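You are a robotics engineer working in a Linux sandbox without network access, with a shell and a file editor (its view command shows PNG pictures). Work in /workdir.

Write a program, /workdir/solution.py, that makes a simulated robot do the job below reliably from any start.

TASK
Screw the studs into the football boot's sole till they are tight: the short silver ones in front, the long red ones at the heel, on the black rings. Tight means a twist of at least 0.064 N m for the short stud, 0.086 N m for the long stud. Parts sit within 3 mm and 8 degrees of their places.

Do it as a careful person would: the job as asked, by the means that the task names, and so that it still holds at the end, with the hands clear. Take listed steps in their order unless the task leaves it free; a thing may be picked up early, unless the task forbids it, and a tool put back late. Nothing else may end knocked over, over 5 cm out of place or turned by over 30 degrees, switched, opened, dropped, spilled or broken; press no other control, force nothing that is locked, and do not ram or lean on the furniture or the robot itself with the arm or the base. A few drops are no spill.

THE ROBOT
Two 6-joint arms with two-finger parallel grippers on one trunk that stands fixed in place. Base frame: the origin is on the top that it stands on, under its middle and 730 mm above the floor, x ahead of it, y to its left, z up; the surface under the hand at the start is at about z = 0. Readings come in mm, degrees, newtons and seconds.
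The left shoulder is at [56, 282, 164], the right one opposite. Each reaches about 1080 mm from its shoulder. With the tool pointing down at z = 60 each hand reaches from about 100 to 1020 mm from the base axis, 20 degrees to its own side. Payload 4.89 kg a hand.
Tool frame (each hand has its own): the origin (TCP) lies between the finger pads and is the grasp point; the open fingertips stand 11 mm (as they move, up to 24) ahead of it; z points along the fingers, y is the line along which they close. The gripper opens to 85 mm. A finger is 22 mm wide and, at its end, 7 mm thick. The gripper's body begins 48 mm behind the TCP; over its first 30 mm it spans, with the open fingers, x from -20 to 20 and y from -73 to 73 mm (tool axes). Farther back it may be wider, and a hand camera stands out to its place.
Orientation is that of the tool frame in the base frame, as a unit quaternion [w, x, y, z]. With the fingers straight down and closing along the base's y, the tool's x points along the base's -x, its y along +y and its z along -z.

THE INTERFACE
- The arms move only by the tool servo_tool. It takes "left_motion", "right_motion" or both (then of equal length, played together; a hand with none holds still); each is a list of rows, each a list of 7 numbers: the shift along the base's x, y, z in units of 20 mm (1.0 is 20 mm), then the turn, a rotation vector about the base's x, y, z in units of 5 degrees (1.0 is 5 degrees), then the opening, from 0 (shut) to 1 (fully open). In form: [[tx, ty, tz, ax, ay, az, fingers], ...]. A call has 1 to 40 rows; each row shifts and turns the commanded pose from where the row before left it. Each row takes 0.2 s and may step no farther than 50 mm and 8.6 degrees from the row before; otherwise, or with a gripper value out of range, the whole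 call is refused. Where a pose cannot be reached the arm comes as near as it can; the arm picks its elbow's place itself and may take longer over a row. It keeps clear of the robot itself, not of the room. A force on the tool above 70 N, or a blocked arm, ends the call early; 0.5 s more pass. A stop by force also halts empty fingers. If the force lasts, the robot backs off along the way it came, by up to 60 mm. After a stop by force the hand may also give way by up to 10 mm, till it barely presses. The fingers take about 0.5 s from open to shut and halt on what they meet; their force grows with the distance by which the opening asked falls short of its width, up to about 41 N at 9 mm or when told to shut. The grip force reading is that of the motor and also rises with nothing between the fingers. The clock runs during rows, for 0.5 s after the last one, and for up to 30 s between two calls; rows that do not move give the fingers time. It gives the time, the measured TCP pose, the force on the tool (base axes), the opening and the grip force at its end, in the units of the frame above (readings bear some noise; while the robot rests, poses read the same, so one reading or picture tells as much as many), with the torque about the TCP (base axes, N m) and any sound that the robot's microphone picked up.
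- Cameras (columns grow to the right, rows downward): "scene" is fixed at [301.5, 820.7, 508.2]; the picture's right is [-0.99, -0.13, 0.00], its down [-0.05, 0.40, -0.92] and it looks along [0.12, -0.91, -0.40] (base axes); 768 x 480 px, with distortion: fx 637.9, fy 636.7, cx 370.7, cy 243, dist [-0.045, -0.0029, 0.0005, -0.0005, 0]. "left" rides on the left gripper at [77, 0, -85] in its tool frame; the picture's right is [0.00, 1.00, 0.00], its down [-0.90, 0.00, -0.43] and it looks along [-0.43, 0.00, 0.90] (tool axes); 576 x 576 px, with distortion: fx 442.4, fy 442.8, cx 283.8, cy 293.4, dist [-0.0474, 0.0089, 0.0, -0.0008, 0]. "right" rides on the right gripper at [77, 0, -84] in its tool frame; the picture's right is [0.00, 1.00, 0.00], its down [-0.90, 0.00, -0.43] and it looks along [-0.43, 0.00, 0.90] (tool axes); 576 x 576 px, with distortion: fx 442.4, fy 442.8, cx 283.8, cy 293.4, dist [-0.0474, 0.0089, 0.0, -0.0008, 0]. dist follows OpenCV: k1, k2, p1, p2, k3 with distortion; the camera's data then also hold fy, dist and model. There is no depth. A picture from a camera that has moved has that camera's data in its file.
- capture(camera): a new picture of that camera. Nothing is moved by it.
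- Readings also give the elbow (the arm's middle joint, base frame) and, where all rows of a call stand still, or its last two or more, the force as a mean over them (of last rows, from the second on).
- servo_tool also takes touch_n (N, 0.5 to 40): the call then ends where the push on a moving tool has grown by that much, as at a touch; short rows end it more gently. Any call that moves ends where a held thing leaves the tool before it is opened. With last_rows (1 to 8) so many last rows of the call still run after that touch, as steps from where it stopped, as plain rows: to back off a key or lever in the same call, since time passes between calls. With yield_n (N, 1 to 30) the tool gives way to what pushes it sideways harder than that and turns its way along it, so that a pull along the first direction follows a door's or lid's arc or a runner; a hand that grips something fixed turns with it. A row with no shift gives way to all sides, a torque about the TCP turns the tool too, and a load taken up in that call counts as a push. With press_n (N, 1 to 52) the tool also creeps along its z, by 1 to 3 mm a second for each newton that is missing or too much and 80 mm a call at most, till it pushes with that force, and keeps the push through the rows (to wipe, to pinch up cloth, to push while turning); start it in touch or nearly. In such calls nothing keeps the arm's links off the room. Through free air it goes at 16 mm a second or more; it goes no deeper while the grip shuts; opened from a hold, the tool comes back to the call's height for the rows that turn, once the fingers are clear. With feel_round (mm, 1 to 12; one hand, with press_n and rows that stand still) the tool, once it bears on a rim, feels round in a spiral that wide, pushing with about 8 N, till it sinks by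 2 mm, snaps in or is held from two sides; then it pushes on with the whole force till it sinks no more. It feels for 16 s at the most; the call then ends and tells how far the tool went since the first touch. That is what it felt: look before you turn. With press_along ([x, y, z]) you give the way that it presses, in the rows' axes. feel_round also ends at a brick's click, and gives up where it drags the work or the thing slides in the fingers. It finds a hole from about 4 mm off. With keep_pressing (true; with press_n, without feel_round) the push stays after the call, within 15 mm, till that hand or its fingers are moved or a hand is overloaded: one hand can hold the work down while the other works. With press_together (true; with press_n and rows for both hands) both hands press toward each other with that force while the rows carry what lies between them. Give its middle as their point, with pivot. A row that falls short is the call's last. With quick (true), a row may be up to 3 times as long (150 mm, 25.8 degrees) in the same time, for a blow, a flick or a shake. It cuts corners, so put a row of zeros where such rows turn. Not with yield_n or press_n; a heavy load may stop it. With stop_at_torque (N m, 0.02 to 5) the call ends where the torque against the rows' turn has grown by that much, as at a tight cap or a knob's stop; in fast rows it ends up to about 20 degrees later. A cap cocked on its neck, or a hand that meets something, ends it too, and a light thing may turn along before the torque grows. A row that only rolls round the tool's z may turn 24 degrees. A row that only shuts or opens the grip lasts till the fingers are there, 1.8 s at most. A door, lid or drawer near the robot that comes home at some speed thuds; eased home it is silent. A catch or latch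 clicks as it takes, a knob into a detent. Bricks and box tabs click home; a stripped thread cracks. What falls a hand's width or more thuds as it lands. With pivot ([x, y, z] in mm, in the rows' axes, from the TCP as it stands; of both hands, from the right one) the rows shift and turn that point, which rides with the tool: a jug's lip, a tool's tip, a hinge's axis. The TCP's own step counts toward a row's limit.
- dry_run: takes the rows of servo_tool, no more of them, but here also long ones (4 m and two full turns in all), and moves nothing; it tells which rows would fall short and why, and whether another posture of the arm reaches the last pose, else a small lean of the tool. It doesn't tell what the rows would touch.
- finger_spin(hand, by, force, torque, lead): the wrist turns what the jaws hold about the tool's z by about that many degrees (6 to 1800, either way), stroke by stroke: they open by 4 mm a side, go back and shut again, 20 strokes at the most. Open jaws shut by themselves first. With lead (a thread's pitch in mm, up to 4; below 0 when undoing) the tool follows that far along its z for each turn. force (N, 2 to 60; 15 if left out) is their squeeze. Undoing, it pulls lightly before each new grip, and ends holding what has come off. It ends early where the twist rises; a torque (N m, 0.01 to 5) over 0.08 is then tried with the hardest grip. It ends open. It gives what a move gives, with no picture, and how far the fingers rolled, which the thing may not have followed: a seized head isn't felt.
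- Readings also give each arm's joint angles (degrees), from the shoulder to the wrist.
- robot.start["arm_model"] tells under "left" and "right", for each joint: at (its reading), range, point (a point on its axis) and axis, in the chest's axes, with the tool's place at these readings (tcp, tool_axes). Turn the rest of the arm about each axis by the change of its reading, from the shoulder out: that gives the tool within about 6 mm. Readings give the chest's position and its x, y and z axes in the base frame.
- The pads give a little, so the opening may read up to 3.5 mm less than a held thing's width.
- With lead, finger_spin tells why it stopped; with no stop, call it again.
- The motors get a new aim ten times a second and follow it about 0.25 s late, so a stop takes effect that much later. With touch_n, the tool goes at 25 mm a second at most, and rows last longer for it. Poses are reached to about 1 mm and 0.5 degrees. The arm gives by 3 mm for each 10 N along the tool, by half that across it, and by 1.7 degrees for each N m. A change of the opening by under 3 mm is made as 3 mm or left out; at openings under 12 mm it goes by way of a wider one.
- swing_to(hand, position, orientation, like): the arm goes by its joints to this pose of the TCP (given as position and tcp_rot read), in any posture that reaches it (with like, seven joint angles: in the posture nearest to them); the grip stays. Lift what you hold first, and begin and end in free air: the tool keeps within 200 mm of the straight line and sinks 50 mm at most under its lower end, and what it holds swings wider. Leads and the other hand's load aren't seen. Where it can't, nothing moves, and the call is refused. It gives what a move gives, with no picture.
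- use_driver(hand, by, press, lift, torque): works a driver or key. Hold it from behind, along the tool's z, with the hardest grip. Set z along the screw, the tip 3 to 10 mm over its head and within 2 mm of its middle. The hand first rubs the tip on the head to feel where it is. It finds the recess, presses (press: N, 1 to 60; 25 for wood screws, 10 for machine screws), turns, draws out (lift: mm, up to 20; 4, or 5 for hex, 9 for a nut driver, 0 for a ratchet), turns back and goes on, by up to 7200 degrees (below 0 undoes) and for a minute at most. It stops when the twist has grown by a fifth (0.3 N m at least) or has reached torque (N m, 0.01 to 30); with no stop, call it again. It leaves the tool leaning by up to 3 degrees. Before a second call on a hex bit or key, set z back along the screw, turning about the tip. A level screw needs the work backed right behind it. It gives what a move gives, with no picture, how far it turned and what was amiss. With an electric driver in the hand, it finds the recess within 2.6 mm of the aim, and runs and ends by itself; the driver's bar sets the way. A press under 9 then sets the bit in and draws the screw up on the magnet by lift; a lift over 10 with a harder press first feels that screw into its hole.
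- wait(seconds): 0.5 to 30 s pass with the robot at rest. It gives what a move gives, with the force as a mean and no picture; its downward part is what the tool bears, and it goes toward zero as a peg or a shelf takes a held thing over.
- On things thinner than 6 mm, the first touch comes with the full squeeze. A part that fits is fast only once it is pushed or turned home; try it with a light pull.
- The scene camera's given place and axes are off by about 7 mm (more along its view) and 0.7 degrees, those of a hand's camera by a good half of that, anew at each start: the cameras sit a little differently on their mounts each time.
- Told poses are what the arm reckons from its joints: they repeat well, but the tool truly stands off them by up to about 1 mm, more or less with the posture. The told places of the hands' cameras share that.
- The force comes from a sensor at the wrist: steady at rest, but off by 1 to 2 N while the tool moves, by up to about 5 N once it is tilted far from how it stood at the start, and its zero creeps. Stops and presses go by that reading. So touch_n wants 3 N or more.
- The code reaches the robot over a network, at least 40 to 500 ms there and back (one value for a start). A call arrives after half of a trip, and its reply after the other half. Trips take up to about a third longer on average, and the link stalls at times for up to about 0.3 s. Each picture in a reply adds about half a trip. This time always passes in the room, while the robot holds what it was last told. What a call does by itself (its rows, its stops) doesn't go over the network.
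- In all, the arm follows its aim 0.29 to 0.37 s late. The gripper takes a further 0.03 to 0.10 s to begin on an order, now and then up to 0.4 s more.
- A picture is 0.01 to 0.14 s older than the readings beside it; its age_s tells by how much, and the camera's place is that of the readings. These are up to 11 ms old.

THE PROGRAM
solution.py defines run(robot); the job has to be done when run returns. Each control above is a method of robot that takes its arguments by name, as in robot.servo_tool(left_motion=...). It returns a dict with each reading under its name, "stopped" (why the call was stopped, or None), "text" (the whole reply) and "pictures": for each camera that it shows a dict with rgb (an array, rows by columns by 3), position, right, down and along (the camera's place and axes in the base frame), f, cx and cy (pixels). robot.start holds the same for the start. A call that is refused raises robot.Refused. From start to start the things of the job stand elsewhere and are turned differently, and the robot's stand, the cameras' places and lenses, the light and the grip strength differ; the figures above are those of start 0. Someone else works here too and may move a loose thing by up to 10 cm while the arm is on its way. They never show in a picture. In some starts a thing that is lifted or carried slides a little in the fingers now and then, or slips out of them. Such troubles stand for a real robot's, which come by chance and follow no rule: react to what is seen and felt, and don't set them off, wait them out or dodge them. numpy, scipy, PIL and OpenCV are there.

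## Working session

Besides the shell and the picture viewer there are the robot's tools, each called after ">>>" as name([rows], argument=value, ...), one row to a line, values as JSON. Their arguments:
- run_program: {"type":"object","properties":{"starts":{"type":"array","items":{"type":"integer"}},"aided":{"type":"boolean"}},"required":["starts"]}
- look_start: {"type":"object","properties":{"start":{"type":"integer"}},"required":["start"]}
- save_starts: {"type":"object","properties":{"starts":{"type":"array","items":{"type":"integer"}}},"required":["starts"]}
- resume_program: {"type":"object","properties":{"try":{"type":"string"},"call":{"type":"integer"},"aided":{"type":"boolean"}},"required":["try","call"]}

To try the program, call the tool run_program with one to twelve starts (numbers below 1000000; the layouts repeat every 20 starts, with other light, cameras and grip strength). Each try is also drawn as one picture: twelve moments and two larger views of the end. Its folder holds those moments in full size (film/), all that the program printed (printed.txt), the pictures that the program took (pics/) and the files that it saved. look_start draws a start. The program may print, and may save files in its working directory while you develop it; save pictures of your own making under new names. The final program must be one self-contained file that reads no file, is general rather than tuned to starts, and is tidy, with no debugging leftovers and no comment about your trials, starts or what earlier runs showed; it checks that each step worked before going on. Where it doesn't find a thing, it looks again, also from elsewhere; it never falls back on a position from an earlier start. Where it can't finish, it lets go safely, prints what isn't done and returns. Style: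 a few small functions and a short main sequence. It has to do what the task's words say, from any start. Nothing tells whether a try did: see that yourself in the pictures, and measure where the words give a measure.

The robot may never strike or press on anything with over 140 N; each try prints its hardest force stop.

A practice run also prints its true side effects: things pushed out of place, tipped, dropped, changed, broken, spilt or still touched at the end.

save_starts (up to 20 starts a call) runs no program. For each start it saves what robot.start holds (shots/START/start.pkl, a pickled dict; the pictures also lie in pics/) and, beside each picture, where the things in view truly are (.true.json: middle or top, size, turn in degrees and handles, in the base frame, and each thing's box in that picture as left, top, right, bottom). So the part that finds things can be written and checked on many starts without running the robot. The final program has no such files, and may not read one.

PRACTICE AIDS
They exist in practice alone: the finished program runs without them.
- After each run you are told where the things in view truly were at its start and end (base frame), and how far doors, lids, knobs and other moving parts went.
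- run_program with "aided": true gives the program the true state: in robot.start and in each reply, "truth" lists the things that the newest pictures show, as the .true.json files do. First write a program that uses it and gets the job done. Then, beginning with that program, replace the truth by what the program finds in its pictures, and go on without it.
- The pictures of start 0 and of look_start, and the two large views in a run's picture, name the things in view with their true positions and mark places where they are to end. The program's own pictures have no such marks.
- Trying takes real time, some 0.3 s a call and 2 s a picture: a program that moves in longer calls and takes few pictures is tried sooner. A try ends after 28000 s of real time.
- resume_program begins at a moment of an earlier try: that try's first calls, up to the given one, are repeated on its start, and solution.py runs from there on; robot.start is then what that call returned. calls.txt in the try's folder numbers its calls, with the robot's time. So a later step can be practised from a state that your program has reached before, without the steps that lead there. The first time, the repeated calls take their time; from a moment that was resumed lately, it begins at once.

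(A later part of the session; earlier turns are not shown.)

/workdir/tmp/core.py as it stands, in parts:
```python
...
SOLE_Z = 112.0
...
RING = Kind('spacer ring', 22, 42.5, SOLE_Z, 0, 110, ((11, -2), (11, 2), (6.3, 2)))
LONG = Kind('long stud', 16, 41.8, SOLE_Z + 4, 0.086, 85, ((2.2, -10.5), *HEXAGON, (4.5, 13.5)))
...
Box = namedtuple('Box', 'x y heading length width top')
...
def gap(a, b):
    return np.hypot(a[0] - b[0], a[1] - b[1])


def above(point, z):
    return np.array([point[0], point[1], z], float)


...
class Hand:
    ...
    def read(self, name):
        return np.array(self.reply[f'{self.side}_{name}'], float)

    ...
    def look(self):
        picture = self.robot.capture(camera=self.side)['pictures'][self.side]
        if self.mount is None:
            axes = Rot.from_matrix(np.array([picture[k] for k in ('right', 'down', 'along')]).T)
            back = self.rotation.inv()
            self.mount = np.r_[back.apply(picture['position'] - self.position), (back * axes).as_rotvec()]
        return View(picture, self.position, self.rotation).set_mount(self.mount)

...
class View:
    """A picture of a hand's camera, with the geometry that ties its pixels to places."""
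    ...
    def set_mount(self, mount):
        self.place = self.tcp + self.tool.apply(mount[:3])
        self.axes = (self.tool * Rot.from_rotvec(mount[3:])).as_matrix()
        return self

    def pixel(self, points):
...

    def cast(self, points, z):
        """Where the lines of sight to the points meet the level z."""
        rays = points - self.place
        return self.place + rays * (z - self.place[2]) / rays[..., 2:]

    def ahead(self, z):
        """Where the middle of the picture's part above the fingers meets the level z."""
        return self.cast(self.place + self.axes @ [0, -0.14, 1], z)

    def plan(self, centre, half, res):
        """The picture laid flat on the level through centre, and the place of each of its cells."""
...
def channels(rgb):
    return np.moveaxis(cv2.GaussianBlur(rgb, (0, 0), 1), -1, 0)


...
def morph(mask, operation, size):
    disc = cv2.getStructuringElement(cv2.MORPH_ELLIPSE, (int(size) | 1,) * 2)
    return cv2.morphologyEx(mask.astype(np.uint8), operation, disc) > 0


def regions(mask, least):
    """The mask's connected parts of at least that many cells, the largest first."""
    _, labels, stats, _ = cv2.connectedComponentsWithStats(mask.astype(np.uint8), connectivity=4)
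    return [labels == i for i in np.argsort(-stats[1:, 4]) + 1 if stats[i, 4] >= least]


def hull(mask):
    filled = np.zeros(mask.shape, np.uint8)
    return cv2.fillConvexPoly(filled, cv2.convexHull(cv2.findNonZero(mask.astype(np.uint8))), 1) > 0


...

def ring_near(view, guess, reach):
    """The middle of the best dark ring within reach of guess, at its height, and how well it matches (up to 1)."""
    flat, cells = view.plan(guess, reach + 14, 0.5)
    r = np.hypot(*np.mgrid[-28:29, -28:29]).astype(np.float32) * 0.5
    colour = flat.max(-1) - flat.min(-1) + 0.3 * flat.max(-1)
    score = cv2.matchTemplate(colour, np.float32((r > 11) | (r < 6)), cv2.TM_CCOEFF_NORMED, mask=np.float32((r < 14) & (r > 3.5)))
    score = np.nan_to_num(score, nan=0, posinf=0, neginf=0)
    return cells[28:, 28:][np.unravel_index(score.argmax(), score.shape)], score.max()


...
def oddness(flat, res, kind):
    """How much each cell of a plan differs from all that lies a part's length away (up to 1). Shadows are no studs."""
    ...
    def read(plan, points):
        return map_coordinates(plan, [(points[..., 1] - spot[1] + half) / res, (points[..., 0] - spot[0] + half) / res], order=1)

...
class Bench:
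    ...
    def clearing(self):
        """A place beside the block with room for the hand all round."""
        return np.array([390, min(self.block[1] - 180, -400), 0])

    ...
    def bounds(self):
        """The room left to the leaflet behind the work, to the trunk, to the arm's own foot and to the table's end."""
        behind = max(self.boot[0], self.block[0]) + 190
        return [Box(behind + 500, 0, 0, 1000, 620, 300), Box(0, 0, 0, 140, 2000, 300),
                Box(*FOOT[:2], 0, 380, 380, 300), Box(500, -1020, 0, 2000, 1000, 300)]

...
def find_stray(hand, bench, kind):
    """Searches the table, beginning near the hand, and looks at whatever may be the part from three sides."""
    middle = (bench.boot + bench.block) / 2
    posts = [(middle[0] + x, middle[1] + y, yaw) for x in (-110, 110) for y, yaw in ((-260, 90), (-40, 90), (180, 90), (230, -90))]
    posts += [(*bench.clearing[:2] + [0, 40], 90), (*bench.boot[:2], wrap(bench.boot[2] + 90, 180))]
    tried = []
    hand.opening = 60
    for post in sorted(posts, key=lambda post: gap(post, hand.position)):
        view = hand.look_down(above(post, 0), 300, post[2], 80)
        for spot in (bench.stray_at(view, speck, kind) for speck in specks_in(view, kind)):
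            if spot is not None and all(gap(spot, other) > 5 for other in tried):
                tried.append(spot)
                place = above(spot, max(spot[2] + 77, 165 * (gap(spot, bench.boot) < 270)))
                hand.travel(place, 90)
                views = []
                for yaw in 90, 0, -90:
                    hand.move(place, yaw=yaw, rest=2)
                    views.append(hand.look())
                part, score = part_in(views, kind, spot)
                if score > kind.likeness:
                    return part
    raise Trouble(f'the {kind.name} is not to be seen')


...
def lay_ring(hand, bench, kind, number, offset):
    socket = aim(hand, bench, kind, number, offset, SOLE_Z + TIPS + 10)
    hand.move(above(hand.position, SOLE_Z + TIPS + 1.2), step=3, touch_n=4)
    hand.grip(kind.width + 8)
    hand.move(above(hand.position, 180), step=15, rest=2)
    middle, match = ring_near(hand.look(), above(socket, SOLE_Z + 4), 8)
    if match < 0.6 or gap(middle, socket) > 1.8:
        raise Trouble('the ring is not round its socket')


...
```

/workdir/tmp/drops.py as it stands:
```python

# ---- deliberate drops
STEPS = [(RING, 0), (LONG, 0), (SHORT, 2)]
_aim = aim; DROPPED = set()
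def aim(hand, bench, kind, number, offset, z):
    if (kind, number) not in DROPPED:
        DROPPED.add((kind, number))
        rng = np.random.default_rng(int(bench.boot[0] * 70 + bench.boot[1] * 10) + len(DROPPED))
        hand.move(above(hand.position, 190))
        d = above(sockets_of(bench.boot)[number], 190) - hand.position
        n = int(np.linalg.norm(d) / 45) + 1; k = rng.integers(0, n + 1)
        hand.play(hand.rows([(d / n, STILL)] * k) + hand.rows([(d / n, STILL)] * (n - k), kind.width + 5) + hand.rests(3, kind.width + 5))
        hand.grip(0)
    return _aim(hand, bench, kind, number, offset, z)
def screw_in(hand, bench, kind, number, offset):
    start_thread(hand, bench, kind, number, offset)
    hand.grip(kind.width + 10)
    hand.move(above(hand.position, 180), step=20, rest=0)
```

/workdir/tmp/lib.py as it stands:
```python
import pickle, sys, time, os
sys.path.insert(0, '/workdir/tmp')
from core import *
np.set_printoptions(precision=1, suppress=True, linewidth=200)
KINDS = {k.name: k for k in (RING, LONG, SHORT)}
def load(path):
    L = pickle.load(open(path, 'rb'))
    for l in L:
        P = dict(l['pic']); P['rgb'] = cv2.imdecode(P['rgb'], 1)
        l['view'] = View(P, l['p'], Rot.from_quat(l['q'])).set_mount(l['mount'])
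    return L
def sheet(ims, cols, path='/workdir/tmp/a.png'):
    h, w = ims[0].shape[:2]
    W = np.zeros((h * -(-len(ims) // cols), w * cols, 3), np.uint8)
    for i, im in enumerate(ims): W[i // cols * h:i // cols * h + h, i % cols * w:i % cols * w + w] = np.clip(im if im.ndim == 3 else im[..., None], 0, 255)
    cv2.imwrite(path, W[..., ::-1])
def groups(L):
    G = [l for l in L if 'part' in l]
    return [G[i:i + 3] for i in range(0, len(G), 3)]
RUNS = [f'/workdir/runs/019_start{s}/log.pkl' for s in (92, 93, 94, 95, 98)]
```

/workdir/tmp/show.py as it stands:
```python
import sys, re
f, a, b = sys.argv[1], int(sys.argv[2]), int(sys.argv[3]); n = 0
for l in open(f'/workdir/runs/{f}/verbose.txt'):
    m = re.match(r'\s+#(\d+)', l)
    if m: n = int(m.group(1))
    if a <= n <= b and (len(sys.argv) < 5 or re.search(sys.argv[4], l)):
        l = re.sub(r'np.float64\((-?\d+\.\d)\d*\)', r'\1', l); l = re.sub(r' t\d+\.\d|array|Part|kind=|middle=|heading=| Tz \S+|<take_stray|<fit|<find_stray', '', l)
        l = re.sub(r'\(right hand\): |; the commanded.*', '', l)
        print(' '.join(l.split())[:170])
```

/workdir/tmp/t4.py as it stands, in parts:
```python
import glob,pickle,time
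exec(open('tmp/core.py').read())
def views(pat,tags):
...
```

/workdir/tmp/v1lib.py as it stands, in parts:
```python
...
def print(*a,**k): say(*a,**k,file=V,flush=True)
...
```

View /workdir/runs/025_start138/film.png

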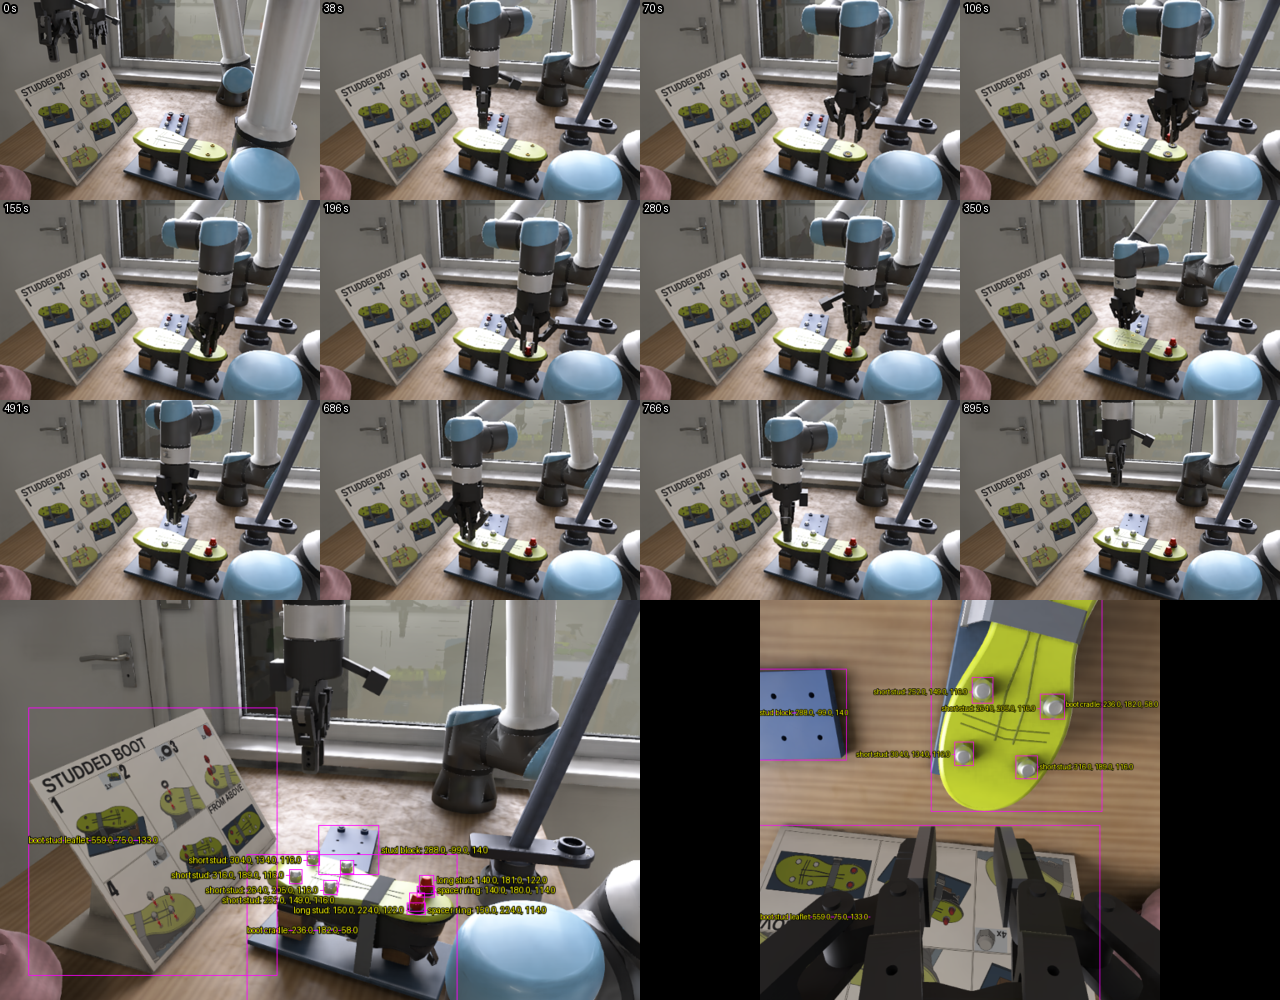

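```bash
cd /workdir; for s in 120 124 121 122 106; do echo "== $s"; grep -B9 "pick_up -> False" runs/024_start$s/verbose.txt | grep -E "plan_grasp|out of reach|grip<pick|feel_down<pick_up n1 " | sed -E 's/np.float64\((-?[0-9]+\.[0-9])[0-9]*\)/\1/g; s/right hand out of reach, approached as far as the arm can//; s/ F\[.* j6/ j6/; s/<take_stray//' | cut -c1-220 | head -6; done; python tmp/show.py 024_start121 0 900 '^part_in.*long|^plan_grasp|^pick_up -> F' | cut -c1-110 | head -30
```

```text
== 120
plan_grasp -> Grasp(tcp=array([ 383.99, -397.85, 25.76]), yaw=-15.5, tilt=-18, righted=72)
  #221 t493.8 move<settle<pick_up n2  [383.8, -398.0, 49.4] y-15.4 p-17.7 j6 -6.5 [": row 1 (row 1: the arm would meet the robot's body; short by 3.0 mm and 0.0 degrees)"]
  #222 t494.9 move<settle<pick_up n2  [383.8, -398.0, 49.4] y-15.4 p-17.7 j6 -6.5 [": row 1 (row 1: the arm would meet the robot's body; short by 4.0 mm and 0.0 degrees)"]
  #223 t495.9 move<settle<pick_up n2  [383.8, -398.0, 49.4] y-15.4 p-17.7 j6 -6.5 [": row 1 (row 1: the arm would meet the robot's body; short by 4.0 mm and 0.0 degrees)"]
== 124
plan_grasp -> Grasp(tcp=array([ 384.49, -398.53, 26.4 ]), yaw=-19.8, tilt=-18, righted=72)
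== 121
plan_grasp -> Grasp(tcp=array([ 384.16, -398.01, 26.57]), yaw=-20.6, tilt=-18, righted=72)
== 122
plan_grasp -> Grasp(tcp=array([ 384.35, -397.96, 26.17]), yaw=-19.7, tilt=-18, righted=72)
== 106
plan_grasp -> Grasp(tcp=array([ 262.34, -155.11, 38.96]), yaw=-104.9, tilt=20, righted=20)
  #105 t236.5 grip<pick_up n3  [263.1, -155.5, 45.9] y-105.4 p20.3 j6 121.2 
plan_grasp -> Grasp(tcp=array([ 383.94, -398.14, 26.61]), yaw=-19.9, tilt=-18, righted=72)
plan_grasp -> Grasp(tcp=([213.85, 161.85, 24.21]), yaw=61.6, tilt=-18, righted=-18)
plan_grasp -> Grasp(tcp=([ 389.91, -401.55, 23.38]), yaw=-16.4, tilt=0, righted=0)
part_in -> (('long stud', ([247.49, 1.91, 7.86]), -164.1, lean=90), 122.0)
plan_grasp -> Grasp(tcp=([248.18, -0.5 , 28.36]), yaw=105.8, tilt=0, righted=0)
part_in -> (('long stud', ([ 392.13, -403.35, 7.96]), 70.4, lean=90), 129.1)
plan_grasp -> Grasp(tcp=([ 395.05, -395.15, 26.68]), yaw=-109.5, tilt=-18, righted=72)
part_in -> (('long stud', ([ 354.22, -398.4 , 8.22]), 142.1, lean=90), 132.6)
plan_grasp -> Grasp(tcp=([ 352.24, -396.87, 28.72]), yaw=-37.8, tilt=0, righted=0)
part_in -> (('long stud', ([ 392.31, -401.08, 7.84]), 159.3, lean=90), 130.8)
plan_grasp -> Grasp(tcp=([ 384.16, -398.01, 26.57]), yaw=-20.6, tilt=-18, righted=72)
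pick_up -> False
part_in -> (('long stud', ([ 392.16, -400.89, 8.08]), 159.8, lean=90), 133.3)
plan_grasp -> Grasp(tcp=([ 393.02, -398.54, 28.58]), yaw=-110.1, tilt=0, righted=0)
part_in -> (('long stud', ([ 392.22, -398.68, 8.03]), -111.8, lean=90), 129.4)
plan_grasp -> Grasp(tcp=([ 390.07, -402. , 28.3 ]), yaw=57.0, tilt=-18, righted=72)
part_in -> (('long stud', ([ 373.1 , -393.65, 11.06]), 194.4, lean=0), 158.3)
plan_grasp -> Grasp(tcp=([ 373.1 , -393.65, 31.56]), yaw=14.4, tilt=0, righted=0)
plan_grasp -> Grasp(tcp=([307.18, 97.47, 27.38]), yaw=63.3, tilt=-18, righted=-18)
plan_grasp -> Grasp(tcp=([ 400.96, -395.4 , 26.95]), yaw=-109.4, tilt=-18, righted=72)
plan_grasp -> Grasp(tcp=([ 373.77, -394.66, 31.6 ]), yaw=-48.8, tilt=0, righted=0)
```

```bash
cd /workdir; cat > tmp/recall.py <<'E'
import sys, glob; sys.path.insert(0,'/workdir/tmp')
import core
from lib import *
from multiprocessing import Pool
def specks_new(view, kind):
    flat, cells = view.plan(view.ahead(8), 230, 1)
    r, g, b = channels(flat)
    light = r + g + b
    dark = light < 0.8 * cv2.blur(light, (45, 45))
    alike = r > 1.7 * g if kind is LONG else (0.65 * b < r) & (r < 1.5 * b) & dark if kind is RING else (0.7 * b < r) & (r < 1.5 * b)
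    odd = (oddness(flat, 1, kind) > 0.35) & (view.pixel(cells)[..., 1] < 360)
    for blob in regions(morph(odd & alike, cv2.MORPH_OPEN, 3), 90):
        r, g, b = colour = np.median(flat[blob], 0)
        dark = colour.mean() < np.median(flat[morph(blob, cv2.MORPH_DILATE, 35)].mean(-1))
        ok = kind is LONG or 0.8 * b < r < 1.4 * b and dark == (kind is RING)
        if ok and np.ptp(cells[blob], axis=0).max() < 45:
            yield cells[hull(blob)].mean(0)
def do(f):
    L = load(f); out = []
    S = [l for l in L if l['tag'].startswith('look_down<find_stray')]
    count = {}
    for l in S:
        v = l['view']; T = [t for t in l['truth'] if t['name'] in KINDS]
        for t in T:
            c = np.array(t['centre'], float); u = v.pixel(c)
            home = (t['tilt'] < 3 or t['tilt'] > 177) and (abs(c[2] - {'short stud': 20, 'long stud': 22, 'spacer ring': 26}[t['name']]) < 1.5 or c[2] in (114, 127, 121))
            key = (f[14:26], t['name'][:5], *np.round(c).astype(int).tolist())
            if home or not (15 < u[0] < 561 and 15 < u[1] < 345) or count.get(key, 0) >= 2 or (gap(c, (385, -400)) < 40 and sum(gap(k[2:], c) < 50 for k in count) > 1): continue
            count[key] = count.get(key, 0) + 1; res = []
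            for fn in specks_in, specks_new:
                sp = list(fn(v, KINDS[t['name']]))
                res += [any(gap(v.cast(p, c[2]), c) < 7 for p in sp), sum(all(gap(v.cast(p, q['centre'][2]), q['centre']) > 12 for q in T if q['name'] == t['name']) for p in sp)]
            out.append((key, *res))
    return out
if __name__ == '__main__':
    with Pool(2) as P: R = sum(P.map(do, sorted(glob.glob('/workdir/runs/02[0-4]_*/log.pkl'))), [])
    for k in 'space', 'long ', 'short':
        A = np.array([r[1:] for r in R if r[0][1] == k], float); print(k, len(A), A.mean(0).round(2).tolist())
    D = {}
    for r in R: D.setdefault(r[0], []).append((int(r[1]), int(r[3])))
    for k, v in D.items():
        if not (any(a for a, b in v) and any(b for a, b in v)): print(k, v)
E
timeout 570 python tmp/recall.py
```

```text
space 68 [0.63, 0.68, 0.72, 0.5]
long  116 [0.95, 0.04, 0.98, 0.0]
short 68 [0.91, 0.07, 0.94, 0.15]
('020_start104', 'space', 338, -142, 18) [(0, 0), (0, 0)]
('021_start101', 'space', 271, -147, 18) [(0, 0)]
('021_start114', 'space', 447, 157, 14) [(0, 0), (0, 0)]
('021_start119', 'space', 222, 13, 2) [(0, 1)]
('022_start106', 'space', 271, -104, 18) [(0, 0)]
('022_start118', 'space', 181, 116, 2) [(1, 0)]
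('023_start107', 'space', 312, 132, 2) [(0, 0)]
('023_start117', 'space', 284, -108, 18) [(0, 0), (0, 0)]
('023_start120', 'space', 350, -23, 18) [(0, 1)]
('023_start121', 'short', 374, -393, 8) [(0, 1)]
('023_start121', 'long ', 353, -387, 8) [(0, 1)]
('023_start125', 'space', 301, -117, 18) [(0, 1), (0, 1)]
('023_start125', 'short', 222, 28, 20) [(0, 0), (0, 1)]
('024_start106', 'space', 263, -153, 18) [(0, 0), (0, 0)]
('024_start106', 'space', 273, -148, 18) [(0, 1), (0, 0)]
('024_start120', 'space', 338, -135, 18) [(0, 0)]
('024_start122', 'long ', 318, -107, 24) [(0, 1)]
('024_start125', 'space', 289, -186, 18) [(0, 0), (0, 0)]
```

```bash
cd /workdir; cat > tmp/recall2.py <<'E'
import sys, glob; sys.path.insert(0,'/workdir/tmp')
import core
from lib import *
from multiprocessing import Pool
from scipy.ndimage import maximum_filter
def rings_in(view, centre, reach, res=1.0):
    flat, cells = view.plan(centre, reach + 14, res); n = int(14 / res)
    r = np.hypot(*np.mgrid[-n:n + 1, -n:n + 1]).astype(np.float32) * res
    colour = flat.max(-1) - flat.min(-1) + 0.3 * flat.max(-1)
    score = cv2.matchTemplate(colour, np.float32((r > 11) | (r < 6)), cv2.TM_CCOEFF_NORMED, mask=np.float32((r < 14) & (r > 3.5)))
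    score = np.nan_to_num(score, nan=0, posinf=0, neginf=0)
    pk = (score == maximum_filter(score, 15)) & (score > 0.4) & (score < 1)
    return [(c, s) for c, s in zip(cells[n:-n, n:-n][pk], score[pk]) if np.all(abs(view.pixel(c) - [288, 185]) < [280, 175])]
def do(f):
    L = load(f); out = []; count = {}
    for l in L:
        if not l['tag'].startswith('look_down<find_stray'): continue
        v = l['view']; T = [t for t in l['truth'] if t['name'] == 'spacer ring']
        for t in T:
            c = np.array(t['centre'], float); u = v.pixel(c)
            key = (f[14:26], *np.round(c).astype(int).tolist())
            if abs(c[2] - 26) < 1.5 or not (15 < u[0] < 561 and 15 < u[1] < 345) or count.get(key, 0) >= 2: continue
            count[key] = count.get(key, 0) + 1
            sp = [p for z in (10, 116) for p in rings_in(v, v.ahead(z), 230)]
            hit = max([s for p, s in sp if gap(v.cast(p, c[2]), c) < 5], default=0)
            false = [s for p, s in sp if all(gap(v.cast(p, q['centre'][2]), q['centre']) > 12 for q in T)]
            out.append((key, hit, false, v.plan(c, 30, 0.5)[0]))
    return out
if __name__ == '__main__':
    with Pool(2) as P: R = sum(P.map(do, sorted(glob.glob('/workdir/runs/02[0-4]_*/log.pkl'))), [])
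    R = [r for r in R if r[0][3] != 114]
    print(len(R), np.sort([r[1] for r in R]).round(2).tolist())
    for t in .45, .5, .55, .6, .65: print(t, np.mean([r[1] > t for r in R]).round(2), np.mean([sum(s > t for s in r[2]) for r in R]).round(2))
    R.sort(key=lambda r: r[1]); sheet([r[3] for r in R[:20]], 10)
E
timeout 570 python tmp/recall2.py | sed -E 's/([0-9]\.[0-9]{2})[0-9]+/\1/g'
```

```text
66 [0.0, 0.0, 0.0, 0.0, 0.54, 0.62, 0.66, 0.66, 0.66, 0.67, 0.69, 0.7, 0.7, 0.7, 0.71, 0.71, 0.72, 0.72, 0.72, 0.73, 0.73, 0.74, 0.74, 0.75, 0.75, 0.75, 0.76, 0.77, 0.77, 0.78, 0.78, 0.78, 0.78, 0.79, 0.79, 0.8, 0.81, 0.81, 0.82, 0.82, 0.83, 0.83, 0.83, 0.83, 0.84, 0.84, 0.84, 0.84, 0.84, 0.84, 0.84, 0.84, 0.84, 0.85, 0.85, 0.85, 0.85, 0.86, 0.86, 0.86, 0.86, 0.86, 0.86, 0.87, 0.87, 0.89]
0.45 0.94 2.02
0.5 0.94 0.91
0.55 0.92 0.38
0.6 0.92 0.17
0.65 0.91 0.05
```

View /workdir/tmp/a.png

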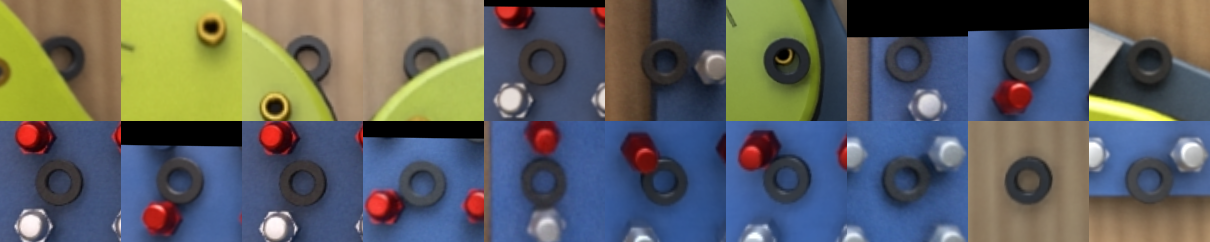

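```bash
cd /workdir; python - <<'E'
import re
s=open('tmp/core.py').read()
def rep(a,b):
    global s
    assert s.count(a)==1,(a,s.count(a))
    s=s.replace(a,b)
def func(name,new):
    global s
    m=re.search(r'^def '+name+r'\(.*?(?=^\S)',s.replace('def '+name,'def '+name),re.S|re.M)
    a=s.index('def '+name+'('); b=s.index('\n\n\n',a)
    s=s[:a]+new.strip('\n')+s[b:]
func('ring_near','''
def rings_in(view, centre, reach):
    """The middles of the dark rings that lie within reach of centre, at its height."""
    flat, cells = view.plan(centre, reach + 14, 0.5)
    r = np.hypot(*np.mgrid[-28:29, -28:29]).astype(np.float32) * 0.5
    colour = flat.max(-1) - flat.min(-1) + 0.3 * flat.max(-1)
    score = cv2.matchTemplate(colour, np.float32((r > 11) | (r < 6)), cv2.TM_CCOEFF_NORMED, mask=np.float32((r < 14) & (r > 3.5)))
    cells = cells[28:-28, 28:-28]
    score = np.nan_to_num(score, nan=0, posinf=0, neginf=0) * view.shows(cells)
    return [cells[peak][score[peak].argmax()] for peak in regions(score > 0.58, 1)]
''')
func('specks_in','''
def studs_in(view, kind):
    """Where things of the stud's size and colour seem to lie on the table."""
    flat, cells = view.plan(view.ahead(8), 230, 1)
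    r, g, b = channels(flat)
    alike = r > 1.7 * g if kind is LONG else (0.7 * b < r) & (r < 1.5 * b)
    for blob in regions(morph((oddness(flat, 1, kind) > 0.35) & alike & view.shows(cells), cv2.MORPH_OPEN, 3), 90):
        bright = np.median(g[blob]) > np.median(g[morph(blob, cv2.MORPH_DILATE, 35)])
        if (bright or kind is LONG) and np.ptp(cells[blob], axis=0).max() < 45:
            yield cells[hull(blob)].mean(0)


def specks_in(view, kind):
    """A point on the line of sight to each thing that may be a part of that kind."""
    if kind is RING:
        return rings_in(view, view.ahead(10), 230) + rings_in(view, view.ahead(SOLE_Z + 4), 170)
    return list(studs_in(view, kind))
''')
rep("bright = np.median(g[blob]) > np.median(g[morph(blob, cv2.MORPH_DILATE, 35)])","bright = np.median((r + g + b)[blob]) >= np.median((r + g + b)[morph(blob, cv2.MORPH_DILATE, 35)])")
rep('''    def cast(self, points, z):''','''    def shows(self, points):
        """Whether the points are in the picture's part above the fingers."""
        return np.all(abs(self.pixel(points) - [288, 183]) < [282, 177], axis=-1)

    def cast(self, points, z):''')
rep("""    middle, match = ring_near(hand.look(), above(socket, SOLE_Z + 4), 8)
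    if match < 0.6 or gap(middle, socket) > 1.8:
""","""    if not any(gap(ring, socket) < 1.8 for ring in rings_in(hand.look(), above(socket, SOLE_Z + 4), 8)):
""")
rep("np.array([390, min(self.block[1] - 180, -400), 0])","np.array([455, min(self.block[1] - 160, -405), 0])")
rep("Box(behind + 500, 0, 0, 1000, 620, 300)","Box(behind + 500, 0, 0, 1000, 590, 300)")
rep("Box(500, -1020, 0, 2000, 1000, 300)","Box(500, -1020, 0, 2000, 1000, 60)")
rep("(*bench.clearing[:2] + [0, 40], 90)","(*bench.clearing[:2] + [-30, 40], 90)")
open('tmp/core.py','w').write(s)
d=open('tmp/debug.py').read().replace('ring_near','rings_in'); open('tmp/debug.py','w').write(d)
E
cat > tmp/ringchk.py <<'E'
import sys, glob; sys.path.insert(0,'/workdir/tmp')
from lib import *
n=bad=0; uv=[]
for f in sorted(glob.glob('/workdir/runs/018_*/log.pkl')+glob.glob('/workdir/runs/024_*/log.pkl')):
    for l in pickle.load(open(f,'rb')):
        if l['tag'].startswith('lay_ring'):
            P=dict(l['pic']); P['rgb']=cv2.imdecode(P['rgb'],1); v=View(P,l['p'],Rot.from_quat(l['q'])).set_mount(l['mount'])
            c=min((t['centre'] for t in l['truth'] if t['name']=='spacer ring'),key=lambda c:gap(c,l['p']))
            R=rings_in(v,above(c,116),8); n+=1; uv.append(v.pixel(above(c,116)))
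            if not any(gap(r,c)<1.8 for r in R): bad+=1; print(f,c,R)
print(n,bad,np.min(uv,0),np.max(uv,0))
E
python tmp/ringchk.py; sed -i 's/for fn in specks_in, specks_new/for fn in specks_in, specks_in/; s/02\[0-4\]_/02[34]_/' tmp/recall.py; timeout 500 python tmp/recall.py
```

```text
space 34 [0.91, 0.24, 0.91, 0.24]
long  57 [0.96, 0.0, 0.96, 0.0]
short 24 [0.92, 0.29, 0.92, 0.29]
('023_start124', 'space', 343, -98, 18) [(0, 0)]Traceback (most recent call last):
  File "/workdir/tmp/ringchk.py", line 8, in <module>
    c=min((t['centre'] for t in l['truth'] if t['name']=='spacer ring'),key=lambda c:gap(c,l['p']))
ValueError: min() iterable argument is empty
```

```bash
cd /workdir; sed -i "s/c=min((t\['centre'\].*/c=l['p']/" tmp/ringchk.py; python tmp/ringchk.py; cat tmp/core.py tmp/debug.py tmp/drops.py > solution.py; python -c "import solution"; rm -f verbose.txt
```

```text
/workdir/runs/018_start81/log.pkl [226.8 284.  179.7] [array([226.8, 282. , 116. ])]
/workdir/runs/018_start89/log.pkl [207.8 287.7 179.6] [array([207.3, 285.7, 116. ])]
32 2 [273.6 296.2] [291.6 318. ]
```

>>> run_program(starts=[106,120,124,125,148,150,151,153], aided=true)

```text
start 106: the program ran to its end; ended at 957 s after 438 calls; force stops 0; side effects: none; picture: runs/026_start106/film.png
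truly, at the start (base frame, mm): boot cradle middle [320.0, 173.0, 58.0], turned -15.0 degrees; spacer ring middle [271.0, -216.0, 26.0], turned -90.0 degrees; spacer ring middle [319.0, -216.0, 26.0], turned -90.0 degrees; short stud middle [271.0, -86.0, 20.0], turned -90.0 degrees; short stud middle [319.0, -86.0, 20.0], turned -90.0 degrees; short stud middle [271.0, -130.0, 20.0], turned -90.0 degrees; short stud middle [319.0, -130.0, 20.0], turned -90.0 degrees; long stud middle [271.0, -174.0, 22.0], turned -90.0 degrees; long stud middle [319.0, -174.0, 22.0], turned -90.0 degrees; boot stud leaflet middle [598.0, -30.0, 133.0], turned -90.0 degrees; pink t-shirt middle [649.0, 414.0, 46.0], its own corners (two of the hem, then the upper outer ends) [[747.0, 371.0, 2.0], [715.0, 390.0, 2.0], [745.0, 453.0, 31.0], [744.0, 440.0, 4.0]], the middle of its top edge [590.0, 435.0, 79.0], 12% lying open; stud block middle [295.0, -150.0, 14.0], turned -90.0 degrees
truly, at the end (base frame, mm): boot cradle middle [320.0, 173.0, 58.0], turned -15.0 degrees; spacer ring middle [235.0, 219.0, 114.0], turned -88.0 degrees; short stud middle [263.0, -83.0, 20.0], turned -88.0 degrees; short stud middle [349.0, 195.0, 121.0], turned 98.0 degrees; short stud middle [312.0, -125.0, 20.0], turned -88.0 degrees; long stud middle [235.0, 219.0, 127.0], turned 48.0 degrees; long stud middle [314.0, -169.0, 22.0], turned -88.0 degrees; boot stud leaflet middle [598.0, -30.0, 133.0], turned -90.0 degrees; pink t-shirt middle [649.0, 414.0, 46.0], its own corners (two of the hem, then the upper outer ends) [[747.0, 371.0, 2.0], [715.0, 390.0, 2.0], [745.0, 453.0, 31.0], [744.0, 440.0, 4.0]], the middle of its top edge [590.0, 435.0, 79.0], 12% lying open; stud block middle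 [289.0, -146.0, 14.0], turned -88.0 degrees
Socket 1: the spacer ring slipped out of the fingers
Socket 1: stopped in row 9 (right hand): the held thing left the tool; the commanded pose is now the measured one
Socket 1: the spacer ring lies out of reach
Socket 1: the long stud slipped out of the fingers
Socket 3: the short stud slipped out of the fingers
Socket 3: the short stud is not to be seen
Socket 3: the short stud is not to be seen

start 120: the program ran to its end; ended at 1738 s after 770 calls; force stops 0; side effects: none; picture: runs/026_start120/film.png
truly, at the start (base frame, mm): boot cradle middle [310.0, 177.0, 58.0], turned -142.0 degrees; spacer ring middle [321.0, -166.0, 26.0], turned -90.0 degrees; spacer ring middle [369.0, -166.0, 26.0], turned -90.0 degrees; short stud middle [369.0, -36.0, 20.0], turned -90.0 degrees; short stud middle [321.0, -80.0, 20.0], turned -90.0 degrees; short stud middle [369.0, -80.0, 20.0], turned -90.0 degrees; long stud middle [321.0, -124.0, 22.0], turned -90.0 degrees; long stud middle [369.0, -124.0, 22.0], turned -90.0 degrees; boot stud leaflet middle [668.0, 29.0, 133.0], turned -99.0 degrees; pink t-shirt middle [699.0, 463.0, 46.0], its own corners (two of the hem, then the upper outer ends) [[797.0, 421.0, 2.0], [765.0, 439.0, 2.0], [796.0, 503.0, 31.0], [794.0, 489.0, 4.0]], the middle of its top edge [640.0, 485.0, 79.0], 12% lying open
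truly, at the end (base frame, mm): boot cradle middle [310.0, 177.0, 58.0], turned -142.0 degrees; spacer ring middle [398.0, 218.0, 114.0], turned -91.0 degrees; short stud middle [441.0, -385.0, 8.0], turned -119.0 degrees; short stud middle [458.0, -406.0, 24.0], turned 159.0 degrees; short stud middle [568.0, -250.0, 8.0], turned 105.0 degrees; short stud middle [438.0, -410.0, 8.0], turned -119.0 degrees; long stud middle [397.0, 218.0, 127.0], turned 97.0 degrees; long stud middle [456.0, -408.0, 8.0], turned -14.0 degrees; stud block middle [347.0, -96.0, 14.0], turned -90.0 degrees; boot stud leaflet middle [668.0, 29.0, 133.0], turned -99.0 degrees
Socket 1: the spacer ring slipped out of the fingers
Socket 1: stopped in row 4 (right hand): the held thing left the tool; the commanded pose is now the measured one
Socket 1: stopped in row 2 (right hand): the held thing left the tool; the commanded pose is now the measured one
Socket 1: the long stud slipped out of the fingers
Socket 1: the long stud could not be taken up again
Socket 1: the long stud could not be taken up again
Socket 3: no short stud could be taken
Socket 3: the short stud is not to be seen
Socket 3: the short stud is not to be seen
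Socket 3: no short stud could be taken
Socket 3: the short stud is not to be seen
Not done: the short stud of socket 3

start 124: the program ran to its end; ended at 1568 s after 648 calls; force stops 0; side effects: none; picture: runs/026_start124/film.png
truly, at the start (base frame, mm): boot cradle middle [307.0, 191.0, 58.0], turned -144.0 degrees; spacer ring middle [330.0, -165.0, 26.0], turned -90.0 degrees; spacer ring middle [378.0, -165.0, 26.0], turned -90.0 degrees; short stud middle [330.0, -35.0, 20.0], turned -90.0 degrees; short stud middle [378.0, -35.0, 20.0], turned -90.0 degrees; short stud middle [330.0, -79.0, 20.0], turned -90.0 degrees; short stud middle [378.0, -79.0, 20.0], turned -90.0 degrees; long stud middle [330.0, -123.0, 22.0], turned -90.0 degrees; long stud middle [378.0, -123.0, 22.0], turned -90.0 degrees; boot stud leaflet middle [615.0, 33.0, 133.0], turned -100.0 degrees; pink t-shirt middle [699.0, 463.0, 46.0], its own corners (two of the hem, then the upper outer ends) [[797.0, 421.0, 2.0], [765.0, 439.0, 2.0], [796.0, 503.0, 31.0], [794.0, 489.0, 4.0]], the middle of its top edge [640.0, 485.0, 79.0], 12% lying open; stud block middle [354.0, -99.0, 14.0], turned -90.0 degrees
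truly, at the end (base frame, mm): boot cradle middle [307.0, 190.0, 58.0], turned -144.0 degrees; spacer ring middle [396.0, 227.0, 114.0], turned -90.0 degrees; short stud middle [465.0, -413.0, 8.0], turned -129.0 degrees; short stud middle [450.0, -386.0, 8.0], turned 64.0 degrees; short stud middle [445.0, -405.0, 8.0], turned -22.0 degrees; short stud middle [306.0, 154.0, 121.0], turned 100.0 degrees; long stud middle [396.0, 227.0, 127.0], turned -23.0 degrees; stud block middle [353.0, -98.0, 14.0], turned -90.0 degrees; boot stud leaflet middle [615.0, 33.0, 133.0], turned -100.0 degrees
Socket 1: the spacer ring slipped out of the fingers
Socket 1: the spacer ring is not to be seen
Socket 1: the spacer ring is not to be seen
Socket 1: the long stud slipped out of the fingers
Socket 3: the short stud slipped out of the fingers
Socket 3: the short stud is not to be seen
Socket 3: the short stud is not to be seen

start 125: the program ran to its end; ended at 481 s after 229 calls; force stops 0; side effects: none; picture: runs/026_start125/film.png
truly, at the start (base frame, mm): boot cradle middle [238.0, 80.0, 58.0], turned -158.0 degrees; spacer ring middle [271.0, -216.0, 26.0], turned -90.0 degrees; spacer ring middle [319.0, -216.0, 26.0], turned -90.0 degrees; short stud middle [319.0, -86.0, 20.0], turned -90.0 degrees; short stud middle [271.0, -130.0, 20.0], turned -90.0 degrees; short stud middle [319.0, -130.0, 20.0], turned -90.0 degrees; long stud middle [271.0, -174.0, 22.0], turned -90.0 degrees; long stud middle [319.0, -174.0, 22.0], turned -90.0 degrees; boot stud leaflet middle [629.0, -57.0, 133.0], turned -94.0 degrees
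truly, at the end (base frame, mm): boot cradle middle [238.0, 80.0, 58.0], turned -158.0 degrees; spacer ring middle [333.0, 94.0, 114.0], turned -37.0 degrees; spacer ring middle [318.0, -216.0, 26.0], turned -91.0 degrees; short stud middle [271.0, -86.0, 20.0], turned -90.0 degrees; short stud middle [319.0, -87.0, 20.0], turned -91.0 degrees; short stud middle [228.0, 45.0, 121.0], turned -140.0 degrees; short stud middle [318.0, -130.0, 20.0], turned -90.0 degrees; long stud middle [333.0, 94.0, 127.0], turned -26.0 degrees; long stud middle [319.0, -174.0, 22.0], turned -91.0 degrees; stud block middle [294.0, -150.0, 14.0], turned -90.0 degrees
Socket 1: the spacer ring slipped out of the fingers
Socket 1: the long stud slipped out of the fingers
Socket 3: the short stud slipped out of the fingers

start 148: the program ran to its end; ended at 623 s after 313 calls; force stops 0; side effects: none; picture: runs/026_start148/film.png
truly, at the start (base frame, mm): boot cradle middle [314.0, 192.0, 58.0], turned 50.0 degrees; spacer ring middle [271.0, -216.0, 26.0], turned -90.0 degrees; spacer ring middle [319.0, -216.0, 26.0], turned -90.0 degrees; short stud middle [271.0, -86.0, 20.0], turned -90.0 degrees; short stud middle [319.0, -86.0, 20.0], turned -90.0 degrees; short stud middle [271.0, -130.0, 20.0], turned -90.0 degrees; short stud middle [319.0, -130.0, 20.0], turned -90.0 degrees; long stud middle [271.0, -174.0, 22.0], turned -90.0 degrees; long stud middle [319.0, -174.0, 22.0], turned -90.0 degrees; boot stud leaflet middle [627.0, -57.0, 133.0], turned -73.0 degrees; pink t-shirt middle [649.0, 414.0, 46.0], its own corners (two of the hem, then the upper outer ends) [[747.0, 371.0, 2.0], [715.0, 390.0, 2.0], [745.0, 453.0, 31.0], [744.0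, 440.0, 4.0]], the middle of its top edge [590.0, 435.0, 79.0], 12% lying open; stud block middle [295.0, -150.0, 14.0], turned -90.0 degrees
truly, at the end (base frame, mm): boot cradle middle [314.0, 192.0, 58.0], turned 50.0 degrees; spacer ring middle [283.0, -216.0, 25.0], turned -36.0 degrees; spacer ring middle [236.0, 135.0, 114.0], turned -90.0 degrees; short stud middle [271.0, -87.0, 20.0], turned -90.0 degrees; short stud middle [306.0, 228.0, 121.0], turned 103.0 degrees; short stud middle [475.0, 61.0, 8.0], turned -80.0 degrees; short stud middle [320.0, -130.0, 20.0], turned -90.0 degrees; long stud middle [236.0, 135.0, 127.0], turned -16.0 degrees; long stud middle [320.0, -174.0, 22.0], turned -90.0 degrees; pink t-shirt middle [649.0, 414.0, 46.0], its own corners (two of the hem, then the upper outer ends) [[747.0, 371.0, 2.0], [715.0, 390.0, 2.0], [745.0, 453.0, 31.0], [744.0, 440.0, 4.0]], the middle of its top edge [590.0, 435.0, 79.0], 12% lying open
Socket 1: the spacer ring slipped out of the fingers
Socket 1: the spacer ring is not to be seen
Socket 1: the spacer ring is not to be seen
Socket 1: the long stud slipped out of the fingers
Socket 3: the short stud slipped out of the fingers
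Socket 3: the short stud is not to be seen
Socket 3: the short stud is not to be seen

start 150: the program ran to its end; ended at 888 s after 393 calls; force stops 0; side effects: none; picture: runs/026_start150/film.png
truly, at the start (base frame, mm): boot cradle middle [293.0, 200.0, 58.0], turned -173.0 degrees; spacer ring middle [271.0, -216.0, 26.0], turned -90.0 degrees; spacer ring middle [319.0, -216.0, 26.0], turned -90.0 degrees; short stud middle [271.0, -86.0, 20.0], turned -90.0 degrees; short stud middle [319.0, -86.0, 20.0], turned -90.0 degrees; short stud middle [271.0, -130.0, 20.0], turned -90.0 degrees; short stud middle [319.0, -130.0, 20.0], turned -90.0 degrees; long stud middle [271.0, -174.0, 22.0], turned -90.0 degrees; long stud middle [319.0, -174.0, 22.0], turned -90.0 degrees; boot stud leaflet middle [655.0, 28.0, 133.0], turned -102.0 degrees; pink t-shirt middle [649.0, 414.0, 46.0], its own corners (two of the hem, then the upper outer ends) [[747.0, 371.0, 2.0], [715.0, 390.0, 2.0], [745.0, 453.0, 31.0], [744.0, 440.0, 4.0]], the middle of its top edge [590.0, 435.0, 79.0], 12% lying open; stud block middle [295.0, -150.0, 14.0], turned -90.0 degrees
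truly, at the end (base frame, mm): boot cradle middle [292.0, 199.0, 58.0], turned -173.0 degrees; spacer ring middle [388.0, 188.0, 114.0], turned -90.0 degrees; short stud middle [274.0, 168.0, 121.0], turned 102.0 degrees; short stud middle [271.0, -130.0, 20.0], turned -90.0 degrees; short stud middle [319.0, -130.0, 20.0], turned -90.0 degrees; long stud middle [388.0, 188.0, 127.0], turned -84.0 degrees; long stud middle [319.0, -174.0, 22.0], turned -90.0 degrees; stud block middle [295.0, -150.0, 14.0], turned -90.0 degrees; boot stud leaflet middle [655.0, 28.0, 133.0], turned -102.0 degrees
Socket 1: the spacer ring slipped out of the fingers
Socket 1: the spacer ring is not to be seen
Socket 1: the spacer ring is not to be seen
Socket 1: the long stud slipped out of the fingers
Socket 3: the short stud slipped out of the fingers
Socket 3: the short stud is not to be seen
Socket 3: the short stud is not to be seen

start 151: the program ran to its end; ended at 692 s after 305 calls; force stops 0; side effects: none; picture: runs/026_start151/film.png
truly, at the start (base frame, mm): boot cradle middle [213.0, 211.0, 58.0], turned -126.0 degrees; spacer ring middle [221.0, -166.0, 26.0], turned -90.0 degrees; spacer ring middle [269.0, -166.0, 26.0], turned -90.0 degrees; short stud middle [221.0, -36.0, 20.0], turned -90.0 degrees; short stud middle [269.0, -36.0, 20.0], turned -90.0 degrees; short stud middle [221.0, -80.0, 20.0], turned -90.0 degrees; short stud middle [269.0, -80.0, 20.0], turned -90.0 degrees; long stud middle [221.0, -124.0, 22.0], turned -90.0 degrees; long stud middle [269.0, -124.0, 22.0], turned -90.0 degrees; pink t-shirt middle [599.0, 464.0, 46.0], its own corners (two of the hem, then the upper outer ends) [[697.0, 421.0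, 2.0], [665.0, 440.0, 2.0], [696.0, 503.0, 31.0], [694.0, 489.0, 4.0]], the middle of its top edge [540.0, 485.0, 79.0], 12% lying open; boot stud leaflet middle [604.0, 56.0, 133.0], turned -85.0 degrees
truly, at the end (base frame, mm): boot cradle middle [213.0, 211.0, 58.0], turned -126.0 degrees; spacer ring middle [287.0, 274.0, 114.0], turned -125.0 degrees; spacer ring middle [268.0, -166.0, 26.0], turned -89.0 degrees; short stud middle [216.0, -37.0, 20.0], turned -89.0 degrees; short stud middle [224.0, 176.0, 121.0], turned 167.0 degrees; short stud middle [217.0, -81.0, 20.0], turned -89.0 degrees; short stud middle [265.0, -80.0, 20.0], turned -89.0 degrees; long stud middle [287.0, 274.0, 127.0], turned -133.0 degrees; long stud middle [267.0, -124.0, 22.0], turned -89.0 degrees; stud block middle [242.0, -100.0, 14.0], turned -89.0 degrees; boot stud leaflet middle [604.0, 56.0, 133.0], turned -85.0 degrees
Socket 1: the spacer ring slipped out of the fingers
Socket 1: the long stud slipped out of the fingers
Socket 3: the short stud slipped out of the fingers

start 153: the program ran to its end; ended at 567 s after 270 calls; force stops 0; side effects: none; picture: runs/026_start153/film.png
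truly, at the start (base frame, mm): boot cradle middle [409.0, 211.0, 58.0], turned 73.0 degrees; spacer ring middle [321.0, -166.0, 26.0], turned -90.0 degrees; spacer ring middle [369.0, -166.0, 26.0], turned -90.0 degrees; short stud middle [321.0, -36.0, 20.0], turned -90.0 degrees; short stud middle [369.0, -36.0, 20.0], turned -90.0 degrees; short stud middle [321.0, -80.0, 20.0], turned -90.0 degrees; short stud middle [369.0, -80.0, 20.0], turned -90.0 degrees; long stud middle [321.0, -124.0, 22.0], turned -90.0 degrees; long stud middle [369.0, -124.0, 22.0], turned -90.0 degrees; pink t-shirt middle [699.0, 463.0, 46.0], its own corners (two of the hem, then the upper outer ends) [[797.0, 421.0, 2.0], [765.0, 439.0, 2.0], [796.0, 503.0, 31.0], [794.0, 489.0, 4.0]], the middle of its top edge [640.0, 485.0, 79.0], 12% lying open; boot stud leaflet middle [695.0, 33.0, 133.0], turned -98.0 degrees; stud block middle [345.0, -100.0, 14.0], turned -90.0 degrees
truly, at the end (base frame, mm): boot cradle middle [409.0, 211.0, 58.0], turned 74.0 degrees; spacer ring middle [361.0, 127.0, 114.0], turned 38.0 degrees; spacer ring middle [369.0, -166.0, 26.0], turned -90.0 degrees; short stud middle [321.0, -36.0, 20.0], turned -90.0 degrees; short stud middle [387.0, 240.0, 121.0], turned -81.0 degrees; short stud middle [321.0, -80.0, 20.0], turned -90.0 degrees; short stud middle [369.0, -80.0, 20.0], turned -90.0 degrees; long stud middle [321.0, -125.0, 22.0], turned -90.0 degrees; long stud middle [361.0, 127.0, 127.0], turned 34.0 degrees; boot stud leaflet middle [695.0, 33.0, 133.0], turned -98.0 degrees; stud block middle [346.0, -100.0, 14.0], turned -90.0 degrees; pink t-shirt middle [699.0, 463.0, 46.0], its own corners (two of the hem, then the upper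 outer ends) [[797.0, 421.0, 2.0], [765.0, 439.0, 2.0], [796.0, 503.0, 31.0], [794.0, 489.0, 4.0]], the middle of its top edge [640.0, 485.0, 79.0], 12% lying open
Socket 1: the spacer ring slipped out of the fingers
Socket 1: the long stud slipped out of the fingers
Socket 3: the short stud slipped out of the fingers
```

```bash
cd /workdir; P='TROUBLE take_|^part_in.*(9[5-9]|1[0-9][0-9])\.[0-9]\)$|^plan_grasp|^pick_up -> F|^find_block'; for s in 120 124; do echo "== $s"; python tmp/show.py 026_start$s 0 900 "$P" | sed -E 's/part_in -> \(\(//; s/plan_grasp -> Grasp\(tcp=\(\[.*\]\),/    grasp/; s/([0-9])\.[0-9]+/\1/g' | awk '/^ +grasp/{printf " %s",$0; next}{printf "\n%s",$0}' | cut -c1-130 | head -42; echo; done
```

```text
== 120

find_block -> (([ 341, -103, 90. ]), [('spacer ring', ([ 319, -166 , 25. ]), -23, lean=0), ('spacer ring', ([ 367, -1     grasp ya
pick_up -> False     grasp yaw=47, tilt=0, righted=0)     grasp yaw=90, tilt=0, righted=0)
TROUBLE take_stray: stopped in row 4 the held thing left the tool     grasp yaw=90, tilt=0, righted=0)
pick_up -> False     grasp yaw=56, tilt=0, righted=0)
TROUBLE take_stray: stopped in row 2 the held thing left the tool     grasp yaw=17, tilt=0, righted=0)     grasp yaw=-47, tilt=-18
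pick_up -> False     grasp yaw=-31, tilt=0, righted=0)     grasp yaw=-0, tilt=-18, righted=72)     grasp yaw=-12, tilt=0, righted=
TROUBLE take_stray: the long stud could not be taken up again     grasp yaw=74, tilt=-18, righted=72)
pick_up -> False     grasp yaw=-14, tilt=0, righted=0)     grasp yaw=-37, tilt=0, righted=0)     grasp yaw=29, tilt=-18, righted=7
pick_up -> False     grasp yaw=-60, tilt=0, righted=0)     grasp yaw=-50, tilt=0, righted=0)
TROUBLE take_stray: the long stud could not be taken up again
find_block -> (([344, -98, 90. ]), [])
find_block -> (([344, -98, 90. ]), [])
find_block -> (([344 , -98, 90. ]), [])
find_block -> (([344, -98, 90. ]), [])
TROUBLE take_from_block: no short stud could be taken     grasp yaw=-6, tilt=-18, righted=72)     grasp yaw=-98, tilt=0, righted=0
pick_up -> False     grasp yaw=-9, tilt=0, righted=0)
pick_up -> False     grasp yaw=81, tilt=0, righted=0)
TROUBLE take_stray: the short stud is not to be seen
TROUBLE take_stray: the short stud is not to be seen
find_block -> (([344, -98, 90. ]), [])
find_block -> (([344, -98 , 90. ]), [])
find_block -> (([344, -98 , 90. ]), [])
find_block -> (([344, -98, 90. ]), [])
TROUBLE take_from_block: no short stud could be taken
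TROUBLE take_stray: the short stud is not to be seen

== 124

find_block -> (([ 352, -101, 89]), [('spacer ring', ([ 329, -164, 25. ]), 26, lean=0), ('spacer ring', ([ 377, -16     grasp yaw=8
TROUBLE take_stray: the spacer ring is not to be seen     grasp yaw=12, tilt=0, righted=0)
TROUBLE take_stray: the spacer ring is not to be seen
find_block -> (([353, -99 , 88]), [('short stud', ([330, -77, 25. ]), -0, lean=0), ('long stud', ([ 377, -122     grasp yaw=72, ti
TROUBLE take_stray: the short stud is not to be seen
TROUBLE take_stray: the short stud is not to be seen
```

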